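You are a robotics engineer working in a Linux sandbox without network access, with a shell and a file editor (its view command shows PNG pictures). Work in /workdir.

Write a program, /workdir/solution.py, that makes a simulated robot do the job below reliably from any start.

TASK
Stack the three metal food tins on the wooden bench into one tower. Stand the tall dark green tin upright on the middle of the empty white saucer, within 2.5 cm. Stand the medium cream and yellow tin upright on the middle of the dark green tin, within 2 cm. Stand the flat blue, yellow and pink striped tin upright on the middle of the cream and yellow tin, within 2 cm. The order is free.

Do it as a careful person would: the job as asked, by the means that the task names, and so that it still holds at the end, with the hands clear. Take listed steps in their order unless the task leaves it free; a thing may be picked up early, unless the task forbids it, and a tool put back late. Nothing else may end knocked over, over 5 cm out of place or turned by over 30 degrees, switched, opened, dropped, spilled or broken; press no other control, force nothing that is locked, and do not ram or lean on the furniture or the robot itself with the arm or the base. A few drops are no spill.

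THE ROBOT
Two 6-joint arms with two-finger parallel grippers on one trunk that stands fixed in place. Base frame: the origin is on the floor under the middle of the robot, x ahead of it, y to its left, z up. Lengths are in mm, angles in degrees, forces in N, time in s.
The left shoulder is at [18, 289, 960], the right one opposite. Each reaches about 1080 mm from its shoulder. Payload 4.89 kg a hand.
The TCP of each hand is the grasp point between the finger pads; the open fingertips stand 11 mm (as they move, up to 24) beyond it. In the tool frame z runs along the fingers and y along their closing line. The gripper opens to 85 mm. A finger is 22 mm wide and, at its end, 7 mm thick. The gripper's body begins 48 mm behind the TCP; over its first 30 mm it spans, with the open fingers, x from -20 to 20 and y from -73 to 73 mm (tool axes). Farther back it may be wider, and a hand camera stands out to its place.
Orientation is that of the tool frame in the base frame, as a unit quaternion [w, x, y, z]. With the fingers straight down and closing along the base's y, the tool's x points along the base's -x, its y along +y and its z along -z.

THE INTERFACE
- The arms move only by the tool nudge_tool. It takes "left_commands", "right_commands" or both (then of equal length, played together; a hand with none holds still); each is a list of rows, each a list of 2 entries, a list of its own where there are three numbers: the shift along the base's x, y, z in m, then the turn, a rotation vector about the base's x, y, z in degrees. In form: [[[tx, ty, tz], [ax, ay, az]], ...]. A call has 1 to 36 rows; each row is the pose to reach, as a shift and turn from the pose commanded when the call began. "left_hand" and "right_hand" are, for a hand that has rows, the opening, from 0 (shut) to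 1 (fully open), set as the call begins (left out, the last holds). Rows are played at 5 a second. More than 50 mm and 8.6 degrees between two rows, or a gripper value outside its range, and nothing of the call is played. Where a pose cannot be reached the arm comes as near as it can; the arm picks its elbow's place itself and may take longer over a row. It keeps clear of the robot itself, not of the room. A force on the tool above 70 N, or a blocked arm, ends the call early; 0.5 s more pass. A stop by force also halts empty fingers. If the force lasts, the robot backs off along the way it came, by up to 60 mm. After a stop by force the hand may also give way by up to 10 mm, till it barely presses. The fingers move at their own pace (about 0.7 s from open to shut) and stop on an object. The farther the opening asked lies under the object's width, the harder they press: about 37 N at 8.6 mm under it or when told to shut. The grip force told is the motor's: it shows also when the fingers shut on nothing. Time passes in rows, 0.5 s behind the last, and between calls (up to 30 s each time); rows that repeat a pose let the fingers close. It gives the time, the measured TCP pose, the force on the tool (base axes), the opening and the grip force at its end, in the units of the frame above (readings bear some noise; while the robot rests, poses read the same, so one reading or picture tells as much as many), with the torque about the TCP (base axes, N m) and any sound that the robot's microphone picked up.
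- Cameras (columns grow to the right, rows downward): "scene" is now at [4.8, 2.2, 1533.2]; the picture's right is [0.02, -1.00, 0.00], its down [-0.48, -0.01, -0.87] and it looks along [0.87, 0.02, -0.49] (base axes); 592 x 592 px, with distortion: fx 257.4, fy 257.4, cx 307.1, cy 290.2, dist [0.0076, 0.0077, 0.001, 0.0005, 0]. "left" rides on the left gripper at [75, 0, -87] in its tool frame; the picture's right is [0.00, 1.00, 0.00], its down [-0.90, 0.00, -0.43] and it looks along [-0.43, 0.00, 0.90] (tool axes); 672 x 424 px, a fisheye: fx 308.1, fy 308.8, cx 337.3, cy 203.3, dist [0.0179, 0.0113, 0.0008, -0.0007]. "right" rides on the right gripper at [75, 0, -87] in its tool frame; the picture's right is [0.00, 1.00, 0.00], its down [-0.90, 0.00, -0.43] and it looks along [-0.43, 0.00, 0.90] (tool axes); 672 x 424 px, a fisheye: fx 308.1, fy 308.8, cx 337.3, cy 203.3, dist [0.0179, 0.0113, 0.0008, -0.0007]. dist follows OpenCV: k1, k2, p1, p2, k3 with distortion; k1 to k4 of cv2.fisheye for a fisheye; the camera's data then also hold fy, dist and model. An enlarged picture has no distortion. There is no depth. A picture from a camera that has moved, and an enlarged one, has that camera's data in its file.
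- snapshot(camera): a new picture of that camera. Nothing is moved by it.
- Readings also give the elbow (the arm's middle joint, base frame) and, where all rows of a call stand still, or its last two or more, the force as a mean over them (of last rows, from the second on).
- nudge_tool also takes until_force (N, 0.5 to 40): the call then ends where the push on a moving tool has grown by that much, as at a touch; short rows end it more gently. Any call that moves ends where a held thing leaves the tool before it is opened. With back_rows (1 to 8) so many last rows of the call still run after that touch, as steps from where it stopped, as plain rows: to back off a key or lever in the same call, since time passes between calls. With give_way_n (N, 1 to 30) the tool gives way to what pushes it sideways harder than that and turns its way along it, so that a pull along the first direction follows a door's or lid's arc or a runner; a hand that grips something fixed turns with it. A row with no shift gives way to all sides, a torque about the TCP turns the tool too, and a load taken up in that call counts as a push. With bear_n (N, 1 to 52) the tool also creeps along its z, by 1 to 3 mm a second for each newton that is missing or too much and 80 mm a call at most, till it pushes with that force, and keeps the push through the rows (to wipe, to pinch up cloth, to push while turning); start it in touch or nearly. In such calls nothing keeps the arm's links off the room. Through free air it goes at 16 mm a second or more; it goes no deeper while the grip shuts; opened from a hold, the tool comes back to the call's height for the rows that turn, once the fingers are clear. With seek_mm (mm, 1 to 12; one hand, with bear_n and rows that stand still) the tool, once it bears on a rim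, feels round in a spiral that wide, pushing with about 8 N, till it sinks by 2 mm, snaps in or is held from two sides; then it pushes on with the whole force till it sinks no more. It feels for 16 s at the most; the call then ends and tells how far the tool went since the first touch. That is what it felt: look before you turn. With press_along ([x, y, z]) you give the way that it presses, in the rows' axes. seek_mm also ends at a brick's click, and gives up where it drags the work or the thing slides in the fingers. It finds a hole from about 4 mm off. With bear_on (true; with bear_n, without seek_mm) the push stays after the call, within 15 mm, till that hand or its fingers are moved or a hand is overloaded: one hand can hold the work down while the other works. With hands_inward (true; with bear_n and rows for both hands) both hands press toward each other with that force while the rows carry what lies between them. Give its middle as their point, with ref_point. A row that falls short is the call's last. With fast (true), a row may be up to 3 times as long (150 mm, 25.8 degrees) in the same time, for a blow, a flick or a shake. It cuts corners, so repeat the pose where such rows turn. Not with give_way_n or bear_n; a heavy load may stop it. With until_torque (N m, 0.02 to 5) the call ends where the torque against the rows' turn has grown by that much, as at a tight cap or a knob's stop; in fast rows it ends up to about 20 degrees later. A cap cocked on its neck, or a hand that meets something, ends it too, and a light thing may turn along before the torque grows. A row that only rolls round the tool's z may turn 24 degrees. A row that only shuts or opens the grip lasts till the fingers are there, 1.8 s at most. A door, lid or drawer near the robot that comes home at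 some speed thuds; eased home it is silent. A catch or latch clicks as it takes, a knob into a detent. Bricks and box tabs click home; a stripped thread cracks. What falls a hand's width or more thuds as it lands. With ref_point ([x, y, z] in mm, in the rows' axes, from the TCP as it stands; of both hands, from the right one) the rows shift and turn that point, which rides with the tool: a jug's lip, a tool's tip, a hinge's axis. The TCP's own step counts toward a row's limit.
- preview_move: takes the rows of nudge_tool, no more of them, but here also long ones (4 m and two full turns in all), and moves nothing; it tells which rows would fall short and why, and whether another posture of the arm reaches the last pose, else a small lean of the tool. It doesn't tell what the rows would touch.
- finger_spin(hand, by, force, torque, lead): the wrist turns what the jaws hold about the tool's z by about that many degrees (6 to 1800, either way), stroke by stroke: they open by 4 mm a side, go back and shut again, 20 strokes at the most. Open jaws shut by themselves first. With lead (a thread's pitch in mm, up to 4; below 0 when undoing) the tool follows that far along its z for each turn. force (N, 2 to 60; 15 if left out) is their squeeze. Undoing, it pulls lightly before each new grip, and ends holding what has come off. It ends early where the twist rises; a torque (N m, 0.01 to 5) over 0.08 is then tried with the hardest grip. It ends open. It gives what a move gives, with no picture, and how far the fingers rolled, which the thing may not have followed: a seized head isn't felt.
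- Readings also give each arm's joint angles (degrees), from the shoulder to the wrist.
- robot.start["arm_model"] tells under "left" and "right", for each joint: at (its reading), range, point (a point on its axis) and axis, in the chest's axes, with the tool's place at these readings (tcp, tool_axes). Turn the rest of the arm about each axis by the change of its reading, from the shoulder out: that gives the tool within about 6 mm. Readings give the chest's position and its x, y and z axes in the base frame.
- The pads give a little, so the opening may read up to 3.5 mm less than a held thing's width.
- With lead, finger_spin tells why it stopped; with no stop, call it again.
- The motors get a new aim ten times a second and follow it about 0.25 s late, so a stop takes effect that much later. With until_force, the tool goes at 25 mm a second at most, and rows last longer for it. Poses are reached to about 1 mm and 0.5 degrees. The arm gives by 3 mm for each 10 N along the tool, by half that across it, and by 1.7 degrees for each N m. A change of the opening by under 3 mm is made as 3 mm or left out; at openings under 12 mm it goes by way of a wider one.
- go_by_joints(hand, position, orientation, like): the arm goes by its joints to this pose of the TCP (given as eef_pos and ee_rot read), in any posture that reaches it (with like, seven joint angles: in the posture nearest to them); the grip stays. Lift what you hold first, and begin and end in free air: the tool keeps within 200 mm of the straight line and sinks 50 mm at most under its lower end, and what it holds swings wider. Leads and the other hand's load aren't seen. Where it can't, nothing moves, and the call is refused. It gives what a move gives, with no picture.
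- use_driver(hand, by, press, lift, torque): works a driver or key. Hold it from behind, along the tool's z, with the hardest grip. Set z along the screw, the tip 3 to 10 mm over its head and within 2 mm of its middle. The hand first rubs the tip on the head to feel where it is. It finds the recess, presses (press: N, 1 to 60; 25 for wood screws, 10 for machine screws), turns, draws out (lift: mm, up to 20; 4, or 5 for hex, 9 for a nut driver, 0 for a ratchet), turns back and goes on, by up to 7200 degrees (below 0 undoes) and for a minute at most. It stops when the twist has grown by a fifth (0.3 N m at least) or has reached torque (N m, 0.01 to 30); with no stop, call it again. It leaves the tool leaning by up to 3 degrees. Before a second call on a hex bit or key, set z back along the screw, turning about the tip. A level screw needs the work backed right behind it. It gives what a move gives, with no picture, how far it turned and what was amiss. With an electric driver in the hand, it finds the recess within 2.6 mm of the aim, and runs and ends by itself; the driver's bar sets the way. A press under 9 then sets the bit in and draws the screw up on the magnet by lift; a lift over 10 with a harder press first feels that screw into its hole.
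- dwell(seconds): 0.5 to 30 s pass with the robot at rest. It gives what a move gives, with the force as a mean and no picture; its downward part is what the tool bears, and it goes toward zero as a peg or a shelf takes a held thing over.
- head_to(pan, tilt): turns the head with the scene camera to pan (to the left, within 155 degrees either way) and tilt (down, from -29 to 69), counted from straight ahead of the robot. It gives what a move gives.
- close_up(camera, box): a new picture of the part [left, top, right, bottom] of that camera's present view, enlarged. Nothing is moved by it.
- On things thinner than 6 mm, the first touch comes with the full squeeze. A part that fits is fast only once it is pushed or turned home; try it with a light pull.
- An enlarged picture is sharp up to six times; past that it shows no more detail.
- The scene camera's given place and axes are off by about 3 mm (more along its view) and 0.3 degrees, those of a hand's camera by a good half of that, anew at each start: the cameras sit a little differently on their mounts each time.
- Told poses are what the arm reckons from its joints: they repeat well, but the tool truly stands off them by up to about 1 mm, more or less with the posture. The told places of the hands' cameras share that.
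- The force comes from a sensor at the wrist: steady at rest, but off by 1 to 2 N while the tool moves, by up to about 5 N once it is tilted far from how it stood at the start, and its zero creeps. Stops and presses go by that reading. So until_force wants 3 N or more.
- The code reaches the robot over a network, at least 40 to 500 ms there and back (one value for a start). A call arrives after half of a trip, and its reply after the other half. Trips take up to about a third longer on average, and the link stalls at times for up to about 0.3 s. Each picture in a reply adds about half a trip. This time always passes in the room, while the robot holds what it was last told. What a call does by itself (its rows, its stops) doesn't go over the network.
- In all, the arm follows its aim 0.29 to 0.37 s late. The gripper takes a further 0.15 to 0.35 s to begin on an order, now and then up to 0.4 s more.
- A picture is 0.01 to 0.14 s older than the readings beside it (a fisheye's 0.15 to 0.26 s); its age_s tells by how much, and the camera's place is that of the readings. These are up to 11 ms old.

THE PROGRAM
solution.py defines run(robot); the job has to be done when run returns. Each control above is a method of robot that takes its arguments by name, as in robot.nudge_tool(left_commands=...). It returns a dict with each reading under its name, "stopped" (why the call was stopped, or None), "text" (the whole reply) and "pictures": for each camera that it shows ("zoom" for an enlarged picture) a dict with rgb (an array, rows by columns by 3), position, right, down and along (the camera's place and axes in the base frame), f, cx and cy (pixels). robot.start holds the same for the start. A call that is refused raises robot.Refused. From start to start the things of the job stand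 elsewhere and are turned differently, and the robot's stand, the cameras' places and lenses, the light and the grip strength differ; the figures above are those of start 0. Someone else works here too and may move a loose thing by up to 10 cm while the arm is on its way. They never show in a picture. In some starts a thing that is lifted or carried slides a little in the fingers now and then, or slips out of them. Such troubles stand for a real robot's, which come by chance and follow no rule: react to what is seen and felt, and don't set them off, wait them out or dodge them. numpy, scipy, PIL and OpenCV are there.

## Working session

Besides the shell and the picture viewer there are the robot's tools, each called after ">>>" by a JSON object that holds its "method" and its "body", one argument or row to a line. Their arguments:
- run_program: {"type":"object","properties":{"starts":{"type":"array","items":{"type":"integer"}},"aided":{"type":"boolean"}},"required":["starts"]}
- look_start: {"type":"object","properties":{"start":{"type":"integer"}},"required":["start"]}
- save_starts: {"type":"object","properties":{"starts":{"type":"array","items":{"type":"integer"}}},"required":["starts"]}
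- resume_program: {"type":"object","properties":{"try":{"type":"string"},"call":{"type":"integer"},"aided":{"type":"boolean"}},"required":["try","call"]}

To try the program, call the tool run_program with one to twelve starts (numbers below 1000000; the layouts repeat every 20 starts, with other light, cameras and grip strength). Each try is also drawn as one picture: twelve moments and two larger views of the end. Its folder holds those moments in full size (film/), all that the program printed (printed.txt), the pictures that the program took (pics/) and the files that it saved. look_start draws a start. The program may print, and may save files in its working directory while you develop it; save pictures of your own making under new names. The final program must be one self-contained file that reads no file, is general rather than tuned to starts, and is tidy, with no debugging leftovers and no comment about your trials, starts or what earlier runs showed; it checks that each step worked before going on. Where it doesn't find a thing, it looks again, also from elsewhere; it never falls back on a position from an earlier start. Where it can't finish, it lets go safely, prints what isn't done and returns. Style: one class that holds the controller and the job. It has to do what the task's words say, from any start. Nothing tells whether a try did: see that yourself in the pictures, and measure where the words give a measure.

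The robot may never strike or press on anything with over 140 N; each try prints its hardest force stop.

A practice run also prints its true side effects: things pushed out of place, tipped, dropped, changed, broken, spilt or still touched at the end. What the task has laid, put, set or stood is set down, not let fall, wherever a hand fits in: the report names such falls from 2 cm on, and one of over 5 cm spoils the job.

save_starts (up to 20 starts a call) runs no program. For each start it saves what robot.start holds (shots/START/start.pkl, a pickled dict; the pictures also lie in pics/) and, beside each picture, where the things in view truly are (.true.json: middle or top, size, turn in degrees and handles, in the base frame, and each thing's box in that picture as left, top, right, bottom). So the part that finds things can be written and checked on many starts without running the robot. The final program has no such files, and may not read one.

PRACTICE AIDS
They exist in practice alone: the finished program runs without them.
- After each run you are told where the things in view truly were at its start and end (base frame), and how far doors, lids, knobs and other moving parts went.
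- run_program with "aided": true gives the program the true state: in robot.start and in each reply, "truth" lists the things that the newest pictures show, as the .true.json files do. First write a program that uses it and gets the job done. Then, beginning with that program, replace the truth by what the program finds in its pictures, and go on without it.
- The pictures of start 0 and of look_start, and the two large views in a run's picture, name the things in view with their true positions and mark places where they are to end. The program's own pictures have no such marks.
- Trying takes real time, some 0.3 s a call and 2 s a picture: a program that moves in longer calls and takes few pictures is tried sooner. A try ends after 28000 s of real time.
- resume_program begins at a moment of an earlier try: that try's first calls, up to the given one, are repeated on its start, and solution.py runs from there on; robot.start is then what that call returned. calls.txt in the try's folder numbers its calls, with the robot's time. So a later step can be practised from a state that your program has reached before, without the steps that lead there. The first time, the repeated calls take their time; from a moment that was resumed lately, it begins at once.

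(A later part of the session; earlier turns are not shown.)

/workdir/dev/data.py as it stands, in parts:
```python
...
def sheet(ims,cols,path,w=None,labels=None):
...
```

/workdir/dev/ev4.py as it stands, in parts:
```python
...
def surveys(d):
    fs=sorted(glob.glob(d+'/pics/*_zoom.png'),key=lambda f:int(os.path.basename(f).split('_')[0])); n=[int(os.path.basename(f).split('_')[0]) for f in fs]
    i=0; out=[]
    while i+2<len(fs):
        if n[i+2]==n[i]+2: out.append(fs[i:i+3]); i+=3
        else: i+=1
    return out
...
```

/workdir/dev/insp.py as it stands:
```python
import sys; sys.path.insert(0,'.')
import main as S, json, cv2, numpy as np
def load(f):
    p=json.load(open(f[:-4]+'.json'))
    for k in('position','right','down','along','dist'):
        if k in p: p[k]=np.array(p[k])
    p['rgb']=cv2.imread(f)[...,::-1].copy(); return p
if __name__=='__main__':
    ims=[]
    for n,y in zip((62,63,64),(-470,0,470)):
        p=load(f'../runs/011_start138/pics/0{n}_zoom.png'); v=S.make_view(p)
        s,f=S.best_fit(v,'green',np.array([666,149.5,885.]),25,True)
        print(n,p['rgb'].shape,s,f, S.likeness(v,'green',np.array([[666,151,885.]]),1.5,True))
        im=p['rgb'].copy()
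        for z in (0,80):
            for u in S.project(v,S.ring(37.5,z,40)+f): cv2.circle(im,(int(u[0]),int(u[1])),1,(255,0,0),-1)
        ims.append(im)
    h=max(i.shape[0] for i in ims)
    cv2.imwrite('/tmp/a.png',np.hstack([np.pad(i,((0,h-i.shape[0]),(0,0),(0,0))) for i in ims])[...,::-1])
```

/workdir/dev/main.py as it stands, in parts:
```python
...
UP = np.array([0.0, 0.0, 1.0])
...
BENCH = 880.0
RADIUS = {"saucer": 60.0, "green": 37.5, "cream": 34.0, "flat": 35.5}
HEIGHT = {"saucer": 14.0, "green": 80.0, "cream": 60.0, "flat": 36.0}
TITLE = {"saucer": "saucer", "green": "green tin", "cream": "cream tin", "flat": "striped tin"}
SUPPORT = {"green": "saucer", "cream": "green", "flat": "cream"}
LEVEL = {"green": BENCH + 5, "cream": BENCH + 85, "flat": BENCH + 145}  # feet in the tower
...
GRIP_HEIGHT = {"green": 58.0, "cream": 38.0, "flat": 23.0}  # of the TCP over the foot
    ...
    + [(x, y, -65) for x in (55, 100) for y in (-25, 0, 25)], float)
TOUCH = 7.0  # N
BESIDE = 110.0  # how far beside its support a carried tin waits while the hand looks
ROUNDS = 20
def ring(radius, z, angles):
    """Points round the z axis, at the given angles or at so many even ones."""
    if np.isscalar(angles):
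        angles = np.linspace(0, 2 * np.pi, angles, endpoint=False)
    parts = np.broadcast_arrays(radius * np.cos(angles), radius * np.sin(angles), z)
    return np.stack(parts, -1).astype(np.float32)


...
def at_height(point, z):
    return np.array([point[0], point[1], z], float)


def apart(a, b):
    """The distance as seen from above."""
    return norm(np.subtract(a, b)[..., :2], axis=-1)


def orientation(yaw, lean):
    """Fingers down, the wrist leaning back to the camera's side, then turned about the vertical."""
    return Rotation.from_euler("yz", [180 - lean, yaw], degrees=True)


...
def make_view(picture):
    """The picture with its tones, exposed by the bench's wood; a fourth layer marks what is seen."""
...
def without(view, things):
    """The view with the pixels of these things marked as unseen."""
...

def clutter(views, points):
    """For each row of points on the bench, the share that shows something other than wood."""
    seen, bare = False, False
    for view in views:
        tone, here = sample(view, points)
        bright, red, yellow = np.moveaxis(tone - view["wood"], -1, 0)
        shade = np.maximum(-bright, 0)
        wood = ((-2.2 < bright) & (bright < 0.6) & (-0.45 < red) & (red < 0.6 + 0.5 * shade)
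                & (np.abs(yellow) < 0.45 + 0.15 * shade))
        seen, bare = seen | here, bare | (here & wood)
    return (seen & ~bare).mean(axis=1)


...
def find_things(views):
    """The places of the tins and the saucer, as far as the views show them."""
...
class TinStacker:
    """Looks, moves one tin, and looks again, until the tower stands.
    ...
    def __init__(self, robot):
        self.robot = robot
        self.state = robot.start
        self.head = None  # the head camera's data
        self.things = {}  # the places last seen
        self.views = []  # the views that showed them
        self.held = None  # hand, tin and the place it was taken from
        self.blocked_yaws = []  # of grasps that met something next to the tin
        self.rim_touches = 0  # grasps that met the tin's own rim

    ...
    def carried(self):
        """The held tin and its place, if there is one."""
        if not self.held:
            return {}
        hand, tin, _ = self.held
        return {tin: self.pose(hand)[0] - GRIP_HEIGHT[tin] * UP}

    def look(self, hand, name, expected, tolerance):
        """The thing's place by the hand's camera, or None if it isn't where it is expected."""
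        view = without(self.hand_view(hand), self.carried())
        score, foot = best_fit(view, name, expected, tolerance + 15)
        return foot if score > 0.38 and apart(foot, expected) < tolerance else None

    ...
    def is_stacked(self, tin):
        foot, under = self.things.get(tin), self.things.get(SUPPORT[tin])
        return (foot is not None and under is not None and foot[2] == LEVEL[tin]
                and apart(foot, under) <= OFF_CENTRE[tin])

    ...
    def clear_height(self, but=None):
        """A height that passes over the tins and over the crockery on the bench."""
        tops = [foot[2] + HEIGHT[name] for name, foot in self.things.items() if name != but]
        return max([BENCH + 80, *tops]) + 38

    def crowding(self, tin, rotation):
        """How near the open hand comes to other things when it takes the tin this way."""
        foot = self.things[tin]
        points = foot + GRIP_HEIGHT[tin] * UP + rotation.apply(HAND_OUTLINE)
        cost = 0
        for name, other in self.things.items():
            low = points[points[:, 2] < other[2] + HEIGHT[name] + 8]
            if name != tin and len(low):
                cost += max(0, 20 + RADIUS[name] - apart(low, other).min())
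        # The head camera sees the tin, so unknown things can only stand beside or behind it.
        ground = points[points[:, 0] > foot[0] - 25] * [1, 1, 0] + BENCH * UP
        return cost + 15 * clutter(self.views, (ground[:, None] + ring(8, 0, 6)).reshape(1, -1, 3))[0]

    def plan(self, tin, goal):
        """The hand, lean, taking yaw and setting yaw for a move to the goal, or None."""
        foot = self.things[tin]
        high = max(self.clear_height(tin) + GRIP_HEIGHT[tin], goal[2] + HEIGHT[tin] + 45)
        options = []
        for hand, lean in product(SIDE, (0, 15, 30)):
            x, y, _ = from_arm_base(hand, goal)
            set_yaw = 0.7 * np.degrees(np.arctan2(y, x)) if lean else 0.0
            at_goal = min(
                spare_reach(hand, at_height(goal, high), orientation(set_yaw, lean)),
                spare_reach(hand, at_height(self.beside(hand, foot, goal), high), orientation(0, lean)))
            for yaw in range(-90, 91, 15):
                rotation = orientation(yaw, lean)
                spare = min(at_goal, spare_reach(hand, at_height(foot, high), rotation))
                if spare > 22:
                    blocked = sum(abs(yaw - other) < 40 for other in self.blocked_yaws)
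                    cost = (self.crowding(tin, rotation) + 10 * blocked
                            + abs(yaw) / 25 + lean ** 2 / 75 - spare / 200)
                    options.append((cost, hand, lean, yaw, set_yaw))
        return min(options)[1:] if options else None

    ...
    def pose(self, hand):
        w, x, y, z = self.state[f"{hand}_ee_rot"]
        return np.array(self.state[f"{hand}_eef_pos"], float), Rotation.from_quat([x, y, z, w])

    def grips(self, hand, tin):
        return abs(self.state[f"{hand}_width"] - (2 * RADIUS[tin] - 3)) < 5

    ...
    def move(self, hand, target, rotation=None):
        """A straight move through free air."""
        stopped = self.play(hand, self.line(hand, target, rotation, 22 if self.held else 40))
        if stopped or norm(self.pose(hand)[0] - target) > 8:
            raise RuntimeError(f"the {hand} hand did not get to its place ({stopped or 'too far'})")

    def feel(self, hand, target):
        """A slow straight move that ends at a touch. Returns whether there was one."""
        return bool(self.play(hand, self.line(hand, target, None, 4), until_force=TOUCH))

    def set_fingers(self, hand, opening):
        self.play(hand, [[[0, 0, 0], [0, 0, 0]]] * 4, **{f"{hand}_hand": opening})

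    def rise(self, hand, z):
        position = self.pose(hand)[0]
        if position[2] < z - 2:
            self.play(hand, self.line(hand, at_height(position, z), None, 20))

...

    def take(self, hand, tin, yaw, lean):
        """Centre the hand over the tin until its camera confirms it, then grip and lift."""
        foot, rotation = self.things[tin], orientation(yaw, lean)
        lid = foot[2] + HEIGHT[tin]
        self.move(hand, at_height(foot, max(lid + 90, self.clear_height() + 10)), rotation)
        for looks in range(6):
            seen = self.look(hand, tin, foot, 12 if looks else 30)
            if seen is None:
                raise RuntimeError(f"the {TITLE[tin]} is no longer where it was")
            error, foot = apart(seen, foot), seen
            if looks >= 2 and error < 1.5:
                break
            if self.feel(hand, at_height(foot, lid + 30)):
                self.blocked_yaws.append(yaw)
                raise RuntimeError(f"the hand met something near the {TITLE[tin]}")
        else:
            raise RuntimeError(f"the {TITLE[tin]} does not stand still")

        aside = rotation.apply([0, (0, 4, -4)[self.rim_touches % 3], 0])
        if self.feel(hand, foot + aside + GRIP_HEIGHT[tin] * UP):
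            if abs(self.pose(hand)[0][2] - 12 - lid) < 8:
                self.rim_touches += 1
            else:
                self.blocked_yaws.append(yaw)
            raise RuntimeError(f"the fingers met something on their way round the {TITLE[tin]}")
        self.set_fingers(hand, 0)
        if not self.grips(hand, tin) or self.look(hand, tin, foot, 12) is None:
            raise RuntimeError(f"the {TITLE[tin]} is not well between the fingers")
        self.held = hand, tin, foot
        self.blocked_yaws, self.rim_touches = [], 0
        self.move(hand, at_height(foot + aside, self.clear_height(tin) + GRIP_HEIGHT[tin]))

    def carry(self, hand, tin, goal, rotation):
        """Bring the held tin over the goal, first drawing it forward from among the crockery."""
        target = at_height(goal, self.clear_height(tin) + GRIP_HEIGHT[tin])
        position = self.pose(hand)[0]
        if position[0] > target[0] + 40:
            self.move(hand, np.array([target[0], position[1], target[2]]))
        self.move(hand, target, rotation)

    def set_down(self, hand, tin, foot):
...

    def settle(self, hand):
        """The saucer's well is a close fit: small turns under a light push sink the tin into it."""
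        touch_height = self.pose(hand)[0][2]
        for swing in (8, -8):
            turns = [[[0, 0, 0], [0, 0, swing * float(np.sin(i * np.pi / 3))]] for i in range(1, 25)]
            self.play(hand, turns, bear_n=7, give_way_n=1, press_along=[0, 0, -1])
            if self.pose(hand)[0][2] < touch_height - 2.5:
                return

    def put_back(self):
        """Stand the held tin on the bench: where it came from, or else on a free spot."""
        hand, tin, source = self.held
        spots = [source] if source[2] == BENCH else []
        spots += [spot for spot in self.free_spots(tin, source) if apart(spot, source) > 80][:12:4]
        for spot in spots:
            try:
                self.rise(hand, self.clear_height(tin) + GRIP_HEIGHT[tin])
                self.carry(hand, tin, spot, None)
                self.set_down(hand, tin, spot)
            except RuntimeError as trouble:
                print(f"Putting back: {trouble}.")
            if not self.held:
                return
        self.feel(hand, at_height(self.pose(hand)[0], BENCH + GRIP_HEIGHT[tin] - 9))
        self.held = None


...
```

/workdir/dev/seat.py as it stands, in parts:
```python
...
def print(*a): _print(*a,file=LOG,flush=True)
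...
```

View /workdir/runs/012_start156/film.png

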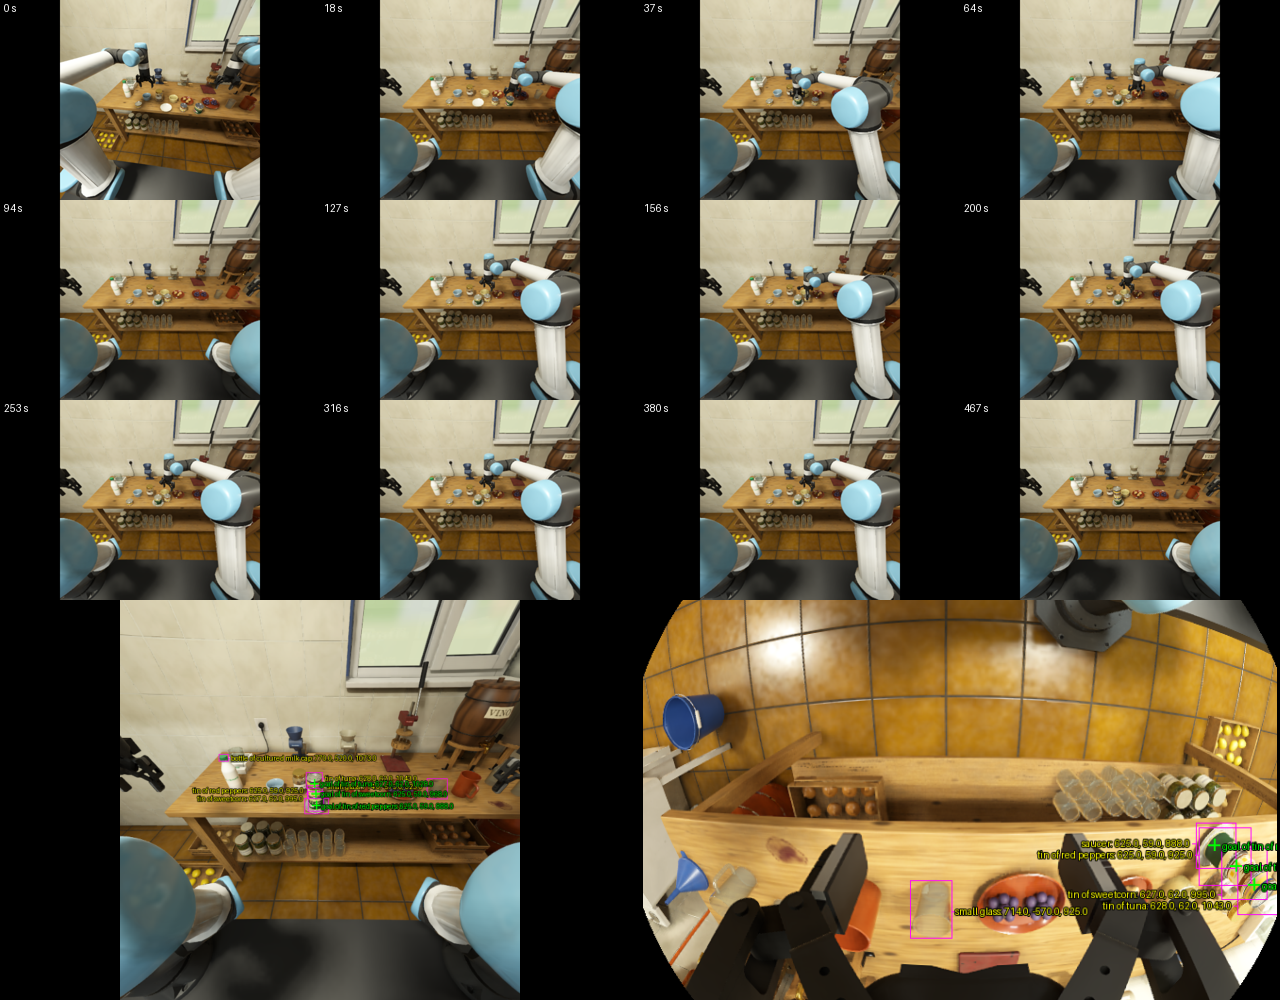

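```bash
cd /workdir/dev; python3 - <<'E'
from data import *
P='../runs/012_start156/pics/'
fs=['084_zoom','092_right','106_right','120_right','267_right','270_right']
ims=[cv2.imread(P+f+'.png')[...,::-1] for f in fs]
ims[0]=ims[0][100:474]
sheet(ims,3,'/tmp/a.jpg',w=620,labels=fs)
E
```

```text
(no output)
```

View /tmp/a.jpg

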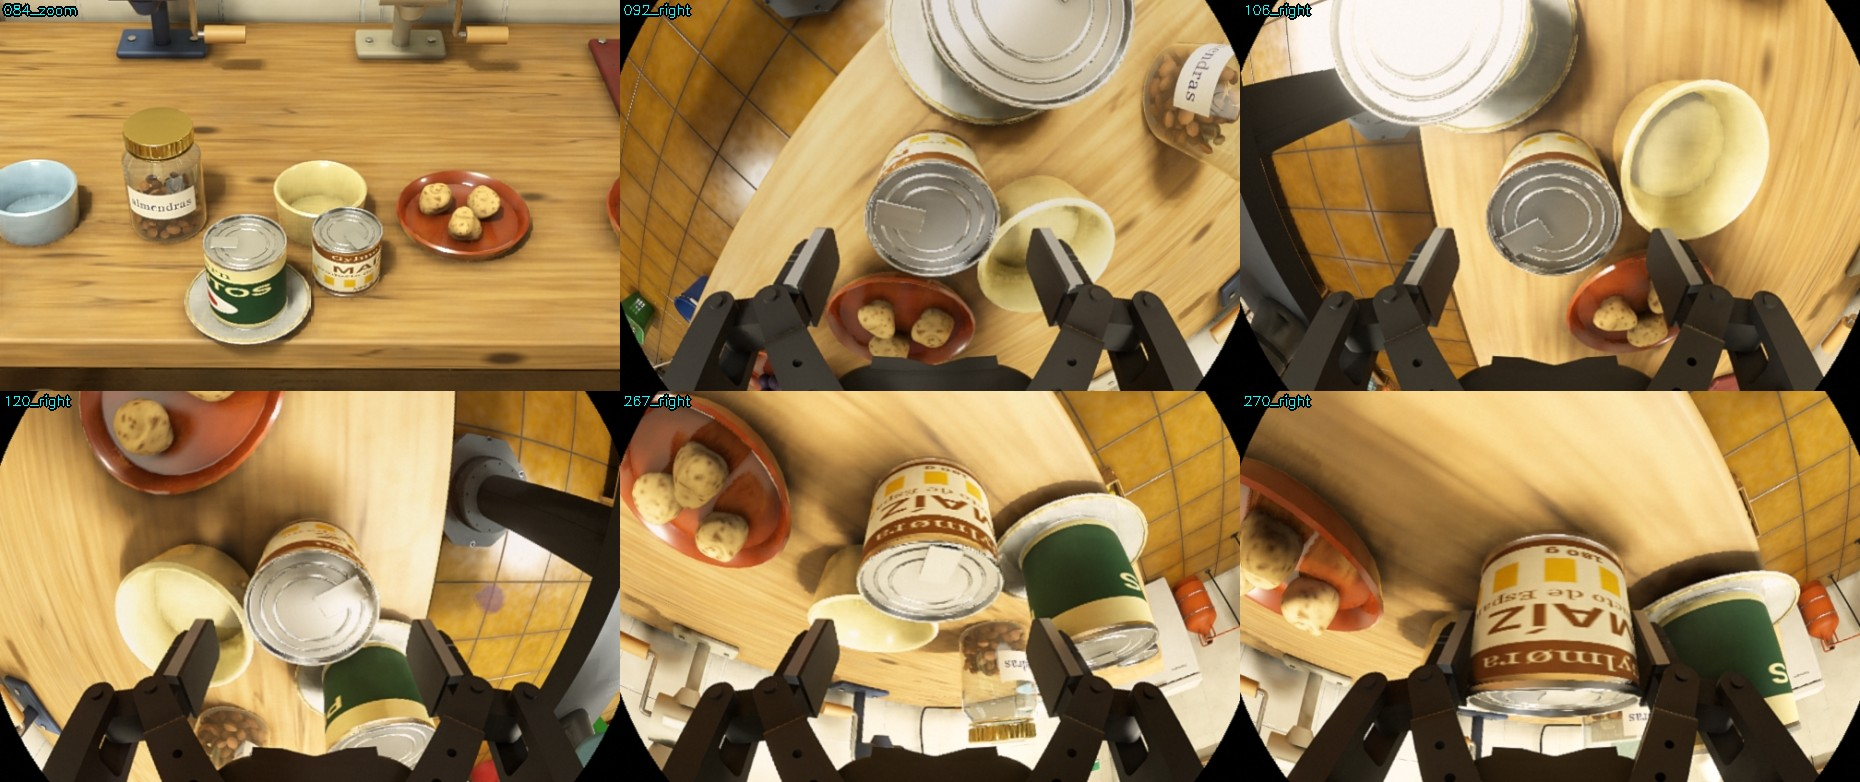

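```bash
cd /workdir/dev; cat > clut.py <<'E'
import main as S, numpy as np, cv2, glob,sys
from insp import load
from data import sheet
from ev4 import surveys
ims=[]
files=['../runs/012_start156/pics/084_zoom.png']+[surveys(d)[0][i] for d,i in zip(sorted(glob.glob('../runs/011*'))[:8],[1,1,0,2,1,0,1,2])]
for f in files:
    p=load(f); v=S.make_view(p)
    bright,red,yellow=np.moveaxis(v['layers'][...,:3]-v['wood'],-1,0)
    shade=np.maximum(-bright,0)
    wood = ((-2.2 < bright) & (bright < 0.6) & (-0.45 < red) & (red < 0.6 + 0.5 * shade)& (np.abs(yellow) < 0.45 + 0.15 * shade))
    im=p['rgb'].copy(); im[~wood]=(im[~wood]*.4+np.array([0,0,150])).astype(np.uint8)
    ims.append(im[100:474])
sheet(ims,3,'/tmp/a.jpg',w=592)
E
python3 clut.py
```

```text
(no output)
```

View /tmp/a.jpg

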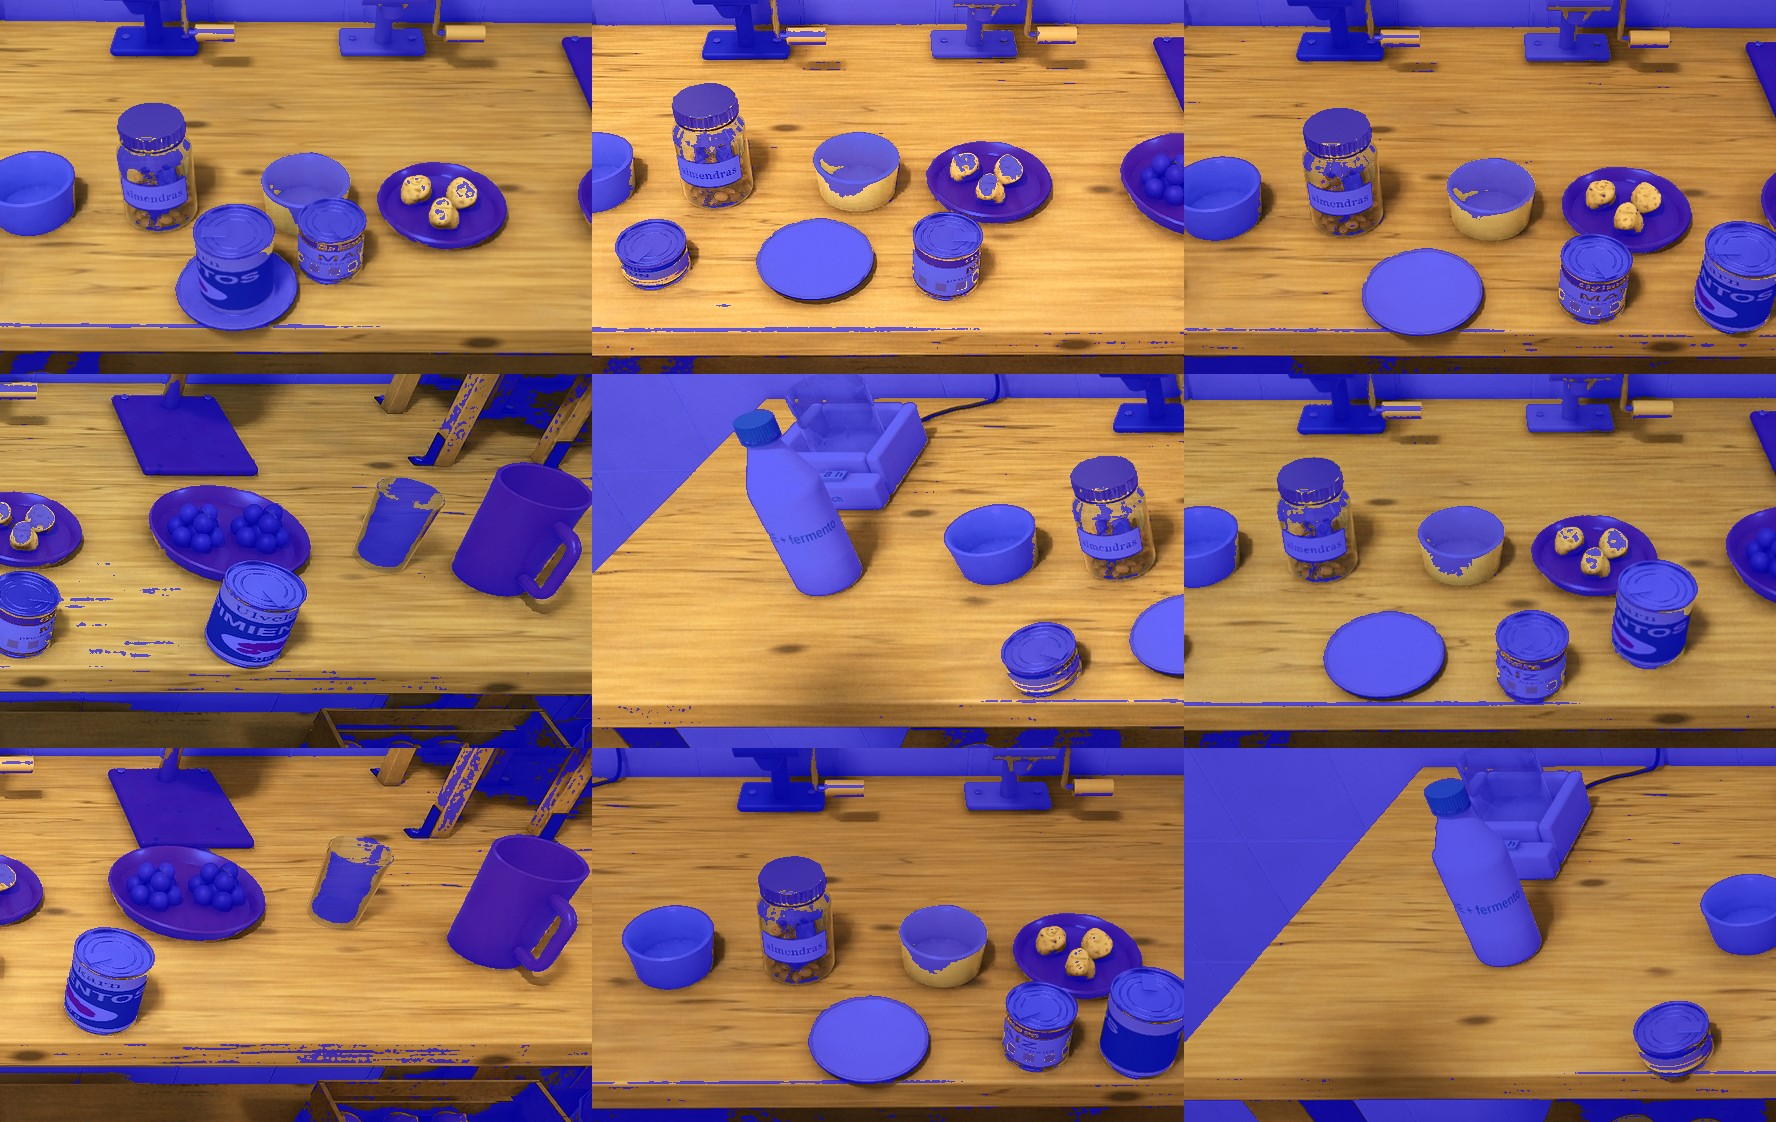

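```bash
cd /workdir/dev; cp main.py v2_solution.py; python3 - <<'E'
s=open('main.py').read()
def rep(a,b,n=1):
    global s
    assert s.count(a)==n,(a,s.count(a)); s=s.replace(a,b)
rep('''def clutter(views, points):
    """For each row of points on the bench, the share that shows something other than wood."""''','''def clutter(views, points, doubt=0.0):
    """For each row of points, the share that shows no bare wood; hidden ones count by the doubt."""''')
rep("    return (seen & ~bare).mean(axis=1)\n","    return np.where(seen, ~bare, doubt).mean(axis=1)\n")
rep('''                cost += max(0, 20 + RADIUS[name] - apart(low, other).min())
''','''                cost += max(0, 20 + RADIUS[name] - apart(low, other).min()) ** 2 / 20
''')
rep('''        ground = points[points[:, 0] > foot[0] - 25] * [1, 1, 0] + BENCH * UP
        return cost + 15 * clutter(self.views, (ground[:, None] + ring(8, 0, 6)).reshape(1, -1, 3))[0]
''','''        ground = points[points[:, 0] > foot[0] - 25] * [1, 1, 0] + BENCH * UP
        space = ground[:, None] + np.concatenate([ring(8, z, 6) for z in (0, 25)])
        return cost + 20 * clutter(self.views, space, doubt=0.5).mean()
''')
rep('''                    blocked = sum(abs(yaw - other) < 40 for other in self.blocked_yaws)
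                    cost = (self.crowding(tin, rotation) + 10 * blocked
''','''                    away = abs((np.subtract(self.blocked_yaws, yaw) + 90) % 180 - 90)
                    cost = (self.crowding(tin, rotation) + 0.5 * np.maximum(45 - away, 0).sum()
''')
rep('''        self.held = None  # hand, tin and the place it was taken from
''','''        self.held = None  # hand, tin and the place it was taken from
        self.grip_height = 0.0  # of the TCP over the held tin's foot
''')
rep("return {tin: self.pose(hand)[0] - GRIP_HEIGHT[tin] * UP}","return {tin: self.pose(hand)[0] - self.grip_height * UP}")
old=s[s.index("    def take(self"):s.index("    def settle(self")]
new='''    def take(self, hand, tin, yaw, lean):
        """Grip the tin, check the grip by the opening and by sight, and lift."""
        foot = self.hover(hand, tin, yaw, lean)
        aside = orientation(yaw, lean).apply([0, (0, 4, -4)[self.rim_touches % 3], 0])
        if self.feel(hand, foot + aside + GRIP_HEIGHT[tin] * UP):
            over_lid = self.pose(hand)[0][2] - foot[2] - HEIGHT[tin]
            if abs(over_lid - FINGERTIP) < 6:
                self.rim_touches += 1
                raise RuntimeError(f"a finger came down on the rim of the {TITLE[tin]}")
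            self.blocked_yaws.append(yaw)
            if over_lid > -2 or len(self.blocked_yaws) == 1:
                raise RuntimeError(f"the fingers met something next to the {TITLE[tin]}")
            # The tin is hemmed in, so it is gripped just above what is in the way.
            self.rise(hand, self.pose(hand)[0][2] + 8)
        self.set_fingers(hand, 0)
        if not self.grips(hand, tin) or self.look(hand, tin, foot, 12) is None:
            raise RuntimeError(f"the {TITLE[tin]} is not well between the fingers")
        self.held, self.grip_height = (hand, tin, foot), self.pose(hand)[0][2] - foot[2]
        self.blocked_yaws, self.rim_touches = [], 0
        self.move(hand, at_height(foot + aside, self.clear_height(tin) + self.grip_height))

    def hover(self, hand, tin, yaw, lean):
        """Centre the hand just over the tin until its camera confirms it. Returns the tin's place."""
        foot = self.things[tin]
        lid = foot[2] + HEIGHT[tin]
        self.move(hand, at_height(foot, max(lid + 90, self.clear_height() + 10)), orientation(yaw, lean))
        for looks in range(6):
            seen = self.look(hand, tin, foot, 12 if looks else 30)
            if seen is None:
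                raise RuntimeError(f"the {TITLE[tin]} is no longer where it was")
            if looks >= 2 and apart(seen, foot) < 1.5:
                return seen
            foot = seen
            if self.feel(hand, at_height(foot, lid + 30)):
                self.blocked_yaws.append(yaw)
                raise RuntimeError(f"the hand met something near the {TITLE[tin]}")
        raise RuntimeError(f"the {TITLE[tin]} does not stand still")

    def carry(self, hand, tin, goal, rotation):
        """Bring the held tin over the goal, first drawing it forward from among the crockery."""
        target = at_height(goal, self.clear_height(tin) + self.grip_height)
        position = self.pose(hand)[0]
        if position[0] > target[0] + 40:
            self.move(hand, np.array([target[0], position[1], target[2]]))
        self.move(hand, target, rotation)

    def set_down(self, hand, tin, foot):
        """Lower the tin until it is borne at the right height, and only then let go."""
        touched = self.feel(hand, foot + (self.grip_height - 9) * UP)
        # A tin that has slid in the fingers arrives early, by the depth of the grip at most.
        if not touched or self.pose(hand)[0][2] > foot[2] + HEIGHT[tin] + FINGERTIP:
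            raise RuntimeError(f"the {TITLE[tin]} did not come to rest at the right height")
        if foot[2] == LEVEL[tin] and SUPPORT[tin] == "saucer":
            self.settle(hand)
        self.held = None
        self.things[tin] = foot
        self.set_fingers(hand, 1)

'''
rep(old,new)
rep("self.rise(hand, self.clear_height(tin) + GRIP_HEIGHT[tin])","self.rise(hand, self.clear_height(tin) + self.grip_height)")
rep("BENCH + GRIP_HEIGHT[tin] - 9))","BENCH + self.grip_height - 9))")
rep('''TOUCH = 7.0  # N
''','''FINGERTIP = 10.0  # beyond the TCP
TOUCH = 7.0  # N
''')
open('main.py','w').write(s)
E
cat > plantest.py <<'E'
import main as S, numpy as np, glob, sys
from insp import load
from ev4 import surveys
def scene(fs):
    V=[dict(S.make_view(load(f)),aim=np.array([720,y,930.])) for f,y in zip(fs,(-470,0,470))]
    T=S.TinStacker.__new__(S.TinStacker); T.things=S.find_things(V); T.views=[S.without(v,T.things) for v in V]; T.blocked_yaws=[]; return T
if __name__=='__main__':
    T=scene([f'../runs/012_start156/pics/0{n}_zoom.png' for n in (83,84,85)])
    print([(y,round(float(T.crowding('cream',S.orientation(y,0))),1)) for y in range(-90,91,15)])
    for i in range(6):
        p=T.plan('cream',S.at_height(T.things['green'],965)); print(p); T.blocked_yaws.append(p[2])
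    for d in sorted(glob.glob('../runs/012*')+glob.glob('../runs/011*')):
        out=[]
        for fs in surveys(d)[:6]:
            T=scene(fs); u=[t for t in S.SUPPORT if not T.is_stacked(t)]
            if u: 
                p=T.plan(u[0],S.at_height(T.things[S.SUPPORT[u[0]]],S.LEVEL[u[0]])); out.append(f"{u[0]} {p[0][0]} y{p[2]} l{p[1]} {T.crowding(u[0],S.orientation(p[2],p[1])):.1f}")
        print(d[-12:],' | '.join(out)); print('          was',' | '.join(l.strip()[5:] for l in open(d+'/log.txt') if l.startswith('TAKE'))[:150])
E
time python3 plantest.py
```

```text
[(-90, 8.9), (-75, 9.6), (-60, 8.1), (-45, 6.4), (-30, 3.8), (-15, 17.2), (0, 60.0), (15, 77.8), (30, 68.2), (45, 77.2), (60, 39.7), (75, 11.5), (90, 8.3)]
('right', 0, -30, 0.0)
('right', 0, 90, 0.0)
('right', 0, -45, 0.0)
('right', 15, 75, np.float64(28.17179737006781))
('right', 0, -15, 0.0)
('right', 0, -60, 0.0)
011_start135 green r y0 l0 1.5 | cream l y0 l0 1.7 | flat l y0 l0 0.7
          was right green 0 0 0.0 | left cream 0 0 0.0 | left flat 0 0 0.0
011_start136 green r y0 l0 1.2 | cream r y0 l0 0.6 | flat l y45 l0 5.8 | flat l y45 l0 6.2 | flat l y45 l0 7.2
          was right green 0 0 0.0 | right cream 0 0 0.0 | left flat 45 0 2.1 | left flat 45 0 2.3 | left flat 45 0 3.2
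011_start137 green r y-15 l0 1.1 | green r y-15 l0 1.3 | flat l y0 l0 0.7
          was right green 0 0 0.1 | right green 0 0 0.0 | right cream 0 0 0.0 | left flat 0 0 0.0
011_start138 green r y0 l15 1.4 | cream l y0 l0 0.7 | flat l y0 l0 0.9 | cream l y0 l0 0.8 | flat l y0 l0 0.9 | cream l y0 l0 0.8
          was right green 0 15 0.0 | left cream 0 0 0.0 | left cream 0 0 0.0 | left cream 0 0 0.0 | left cream 0 0 0.0 | left cream 0 0 0.0 | left cream 0 0 0.0 | l
011_start139 green r y0 l0 1.1 | cream l y0 l0 0.7 | cream l y0 l0 0.8 | flat l y0 l0 0.9
          was right green 0 0 0.0 | left cream 0 0 0.0 | left cream 0 0 0.0 | left flat 0 0 0.0
011_start140 green r y0 l0 1.1 | cream r y0 l0 1.3 | cream r y0 l0 1.6 | flat l y0 l0 0.7
          was right green 0 0 0.0 | right cream 0 0 0.0 | right cream 0 0 0.0 | left flat 0 0 0.0
011_start141 green r y0 l0 4.9 | green r y-45 l0 5.4 | cream r y0 l0 0.7 | flat l y15 l0 13.3
          was right green 30 0 0.3 | right green -45 0 0.0 | right cream 0 0 0.0 | left flat -45 0 3.9
011_start142 green r y0 l0 1.4 | green r y0 l0 1.7 | cream r y15 l0 2.8 | flat l y0 l0 0.9 | flat l y0 l0 1.1
          was right green 0 0 0.0 | right green 0 0 0.0 | right cream 30 0 0.0 | left flat 0 0 0.2 | left flat 0 0 0.6
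011_start143 green r y0 l15 1.3 | green r y0 l15 1.0 | green r y0 l15 1.2 | cream l y45 l0 2.9 | flat l y0 l0 0.9 | flat l y0 l0 0.9
          was right green 0 15 0.0 | right green 0 15 0.0 | right green 0 15 0.0 | left cream 45 0 0.0 | left flat 0 0 0.0 | left flat 0 0 0.0
011_start144 green r y0 l0 1.4 | green r y0 l0 1.1 | cream r y0 l0 0.8 | flat l y0 l0 0.6
          was right green 0 0 0.0 | right green 0 0 0.0 | right cream 0 0 0.0 | left flat 0 0 0.0
011_start145 green l y0 l0 1.3 | cream l y0 l0 0.6 | flat l y15 l0 1.0
          was left green 0 0 0.0 | right green 0 15 0.0 | left cream 0 0 0.0 | left flat 0 0 0.0
011_start146 green r y0 l0 1.2 | cream r y0 l0 0.6 | cream r y0 l0 0.7 | flat l y45 l0 1.7
          was right green 0 0 0.0 | right cream 0 0 0.0 | right cream 0 0 0.0 | left flat 45 0 0.5
012_start138 green r y0 l15 1.4 | cream l y0 l0 0.8 | flat l y0 l0 0.9
          was right green 0 15 0.0 | left cream 0 0 0.0 | left flat 0 0 0.0
012_start146 green r y0 l0 1.2 | cream r y0 l0 0.6 | flat l y45 l0 1.7
          was right green 0 0 0.0 | right cream 0 0 0.0 | left flat 45 0 0.5 | left flat 0 0 0.0
012_start147 green r y0 l0 1.1 | cream l y0 l0 2.2 | flat l y0 l0 0.9
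          was right green 0 0 0.0 | left cream 15 0 0.0 | left flat 0 0 0.0
012_start148 green r y0 l0 1.8 | cream r y30 l0 4.0 | cream r y0 l0 1.5 | flat l y0 l0 0.6
          was right green 0 0 0.2 | right cream 45 0 0.0 | right cream 0 0 0.0 | left flat 0 0 0.0
012_start149 green r y-15 l15 1.1 | cream l y0 l0 0.8 | flat l y0 l0 1.2
          was right green 0 15 0.0 | left cream 0 0 0.0 | left flat 0 0 0.0
012_start150 green r y-15 l15 0.8 | green r y0 l15 1.5 | green r y0 l15 1.4 | cream l y0 l0 0.6 | flat l y15 l0 1.0
          was right green 0 15 0.0 | right green 0 15 0.0 | right green 0 15 0.0 | left cream 0 0 0.0 | left flat 0 0 0.0
012_start151 green r y0 l0 3.4 | green r y0 l0 1.8 | flat l y0 l0 1.8
          was right green 0 0 1.5 | right green 0 0 0.0 | right cream 0 0 0.0 | left flat 0 0 0.8
012_start152 green r y0 l0 1.2 | cream l y0 l0 0.7 | flat l y0 l0 0.9
          was right green 0 0 0.0 | left cream 0 0 0.0 | left flat 0 0 0.0 | left flat 0 0 0.0
012_start153 green r y-15 l0 1.3 | cream r y0 l0 0.9 | flat l y0 l0 0.8
          was right green 0 0 0.0 | right cream 0 0 0.0 | left flat 0 0 0.0
012_start154 green r y0 l0 1.5 | cream r y0 l0 0.9 | flat l y-30 l0 15.6
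          was right green 0 0 0.0 | right green -30 0 0.6 | right cream 0 0 0.0 | left flat -45 0 3.8
012_start155 green r y0 l0 1.7 | cream l y0 l0 1.9 | flat l y0 l0 0.7
          was right green 0 0 0.0 | left cream 0 0 0.5 | left flat 0 0 0.0
012_start156 green r y0 l0 1.2 | cream r y0 l0 0.6 | cream r y-30 l0 2.8 | cream r y-30 l0 3.8 | cream r y-30 l0 3.8 | cream r y-30 l0 3.8
          was right green 0 0 0.0 | right cream 0 0 0.0 | right cream -45 0 0.0 | right cream -30 0 0.6 | right cream -45 0 0.4 | right cream -90 0 0.0 | right crea
real	5m13.660s
user	4m57.906s
sys	0m9.522s
```

```bash
cd /workdir/dev; cat > pt2.py <<'E'
from plantest import *
from data import sheet
import cv2
ims=[]
for d,k,tin in (('011_start141',3,'flat'),('012_start154',3,'flat'),('011_start141',0,'green'),('011_start136',2,'flat')):
    fs=surveys('../runs/'+d)[k]; T=scene(fs); print(d,{k:v.tolist() for k,v in T.things.items()})
    def cl(y):
        pts=T.things[tin]+S.GRIP_HEIGHT[tin]*S.UP+S.orientation(y,0).apply(S.HAND_OUTLINE); c=99
        for n,o in T.things.items():
            low=pts[pts[:,2]<o[2]+S.HEIGHT[n]+8]
            if n!=tin and len(low): c=min(c,S.apart(low,o).min()-S.RADIUS[n])
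        return int(c)
    print([(y,cl(y),round(float(T.crowding(tin,S.orientation(y,0))),1)) for y in range(-90,91,15)])
    i=int(np.clip(round(T.things[tin][1]/470),-1,1))+1
    ims.append(load(fs[i])['rgb'][100:474])
sheet(ims,2,'/tmp/a.jpg',w=592)
E
python3 pt2.py
```

```text
011_start141 {'cream': [618.0, 18.0, 965.0], 'flat': [656.5, 367.0, 880.0], 'green': [619.5, 20.5, 885.0], 'saucer': [616.5, 20.0, 880.0]}
[(-90, 99, 16.6), (-75, 99, 15.8), (-60, 99, 15.3), (-45, 99, 15.3), (-30, 99, 14.8), (-15, 99, 14.9), (0, 99, 14.5), (15, 99, 13.3), (30, 99, 13.5), (45, 99, 14.8), (60, 99, 16.3), (75, 99, 15.3), (90, 99, 13.4)]
012_start154 {'flat': [633.5, -55.0, 1025.0], 'green': [633.0, -54.5, 885.0], 'cream': [630.5, -56.0, 965.0], 'saucer': [629.5, -55.0, 880.0]}
[(-90, 15, 9.3), (-75, 14, 9.8), (-60, 14, 9.1), (-45, 15, 7.3), (-30, 15, 6.2), (-15, 16, 5.8), (0, 17, 5.1), (15, 17, 5.4), (30, 17, 6.2), (45, 16, 7.8), (60, 15, 9.4), (75, 15, 9.7), (90, 15, 9.3)]
011_start141 {'green': [612.0, -244.5, 880.0], 'cream': [617.5, -145.0, 880.0], 'flat': [656.5, 367.0, 880.0], 'saucer': [620.5, 21.0, 880.0]}
[(-90, 65, 8.4), (-75, 52, 8.1), (-60, 38, 6.7), (-45, 25, 4.8), (-30, 16, 4.7), (-15, 12, 6.5), (0, 13, 4.9), (15, 13, 6.2), (30, 19, 5.5), (45, 30, 7.4), (60, 44, 8.1), (75, 58, 7.6), (90, 65, 7.2)]
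011_start136 {'cream': [625.0, 51.5, 965.0], 'flat': [621.0, 340.5, 880.0], 'green': [625.5, 56.5, 885.0], 'saucer': [621.0, 55.5, 880.0]}
[(-90, 99, 15.3), (-75, 99, 15.4), (-60, 99, 14.3), (-45, 99, 14.3), (-30, 99, 12.5), (-15, 99, 11.0), (0, 99, 10.4), (15, 99, 10.0), (30, 99, 8.0), (45, 99, 5.8), (60, 99, 9.7), (75, 99, 10.9), (90, 99, 10.6)]
```

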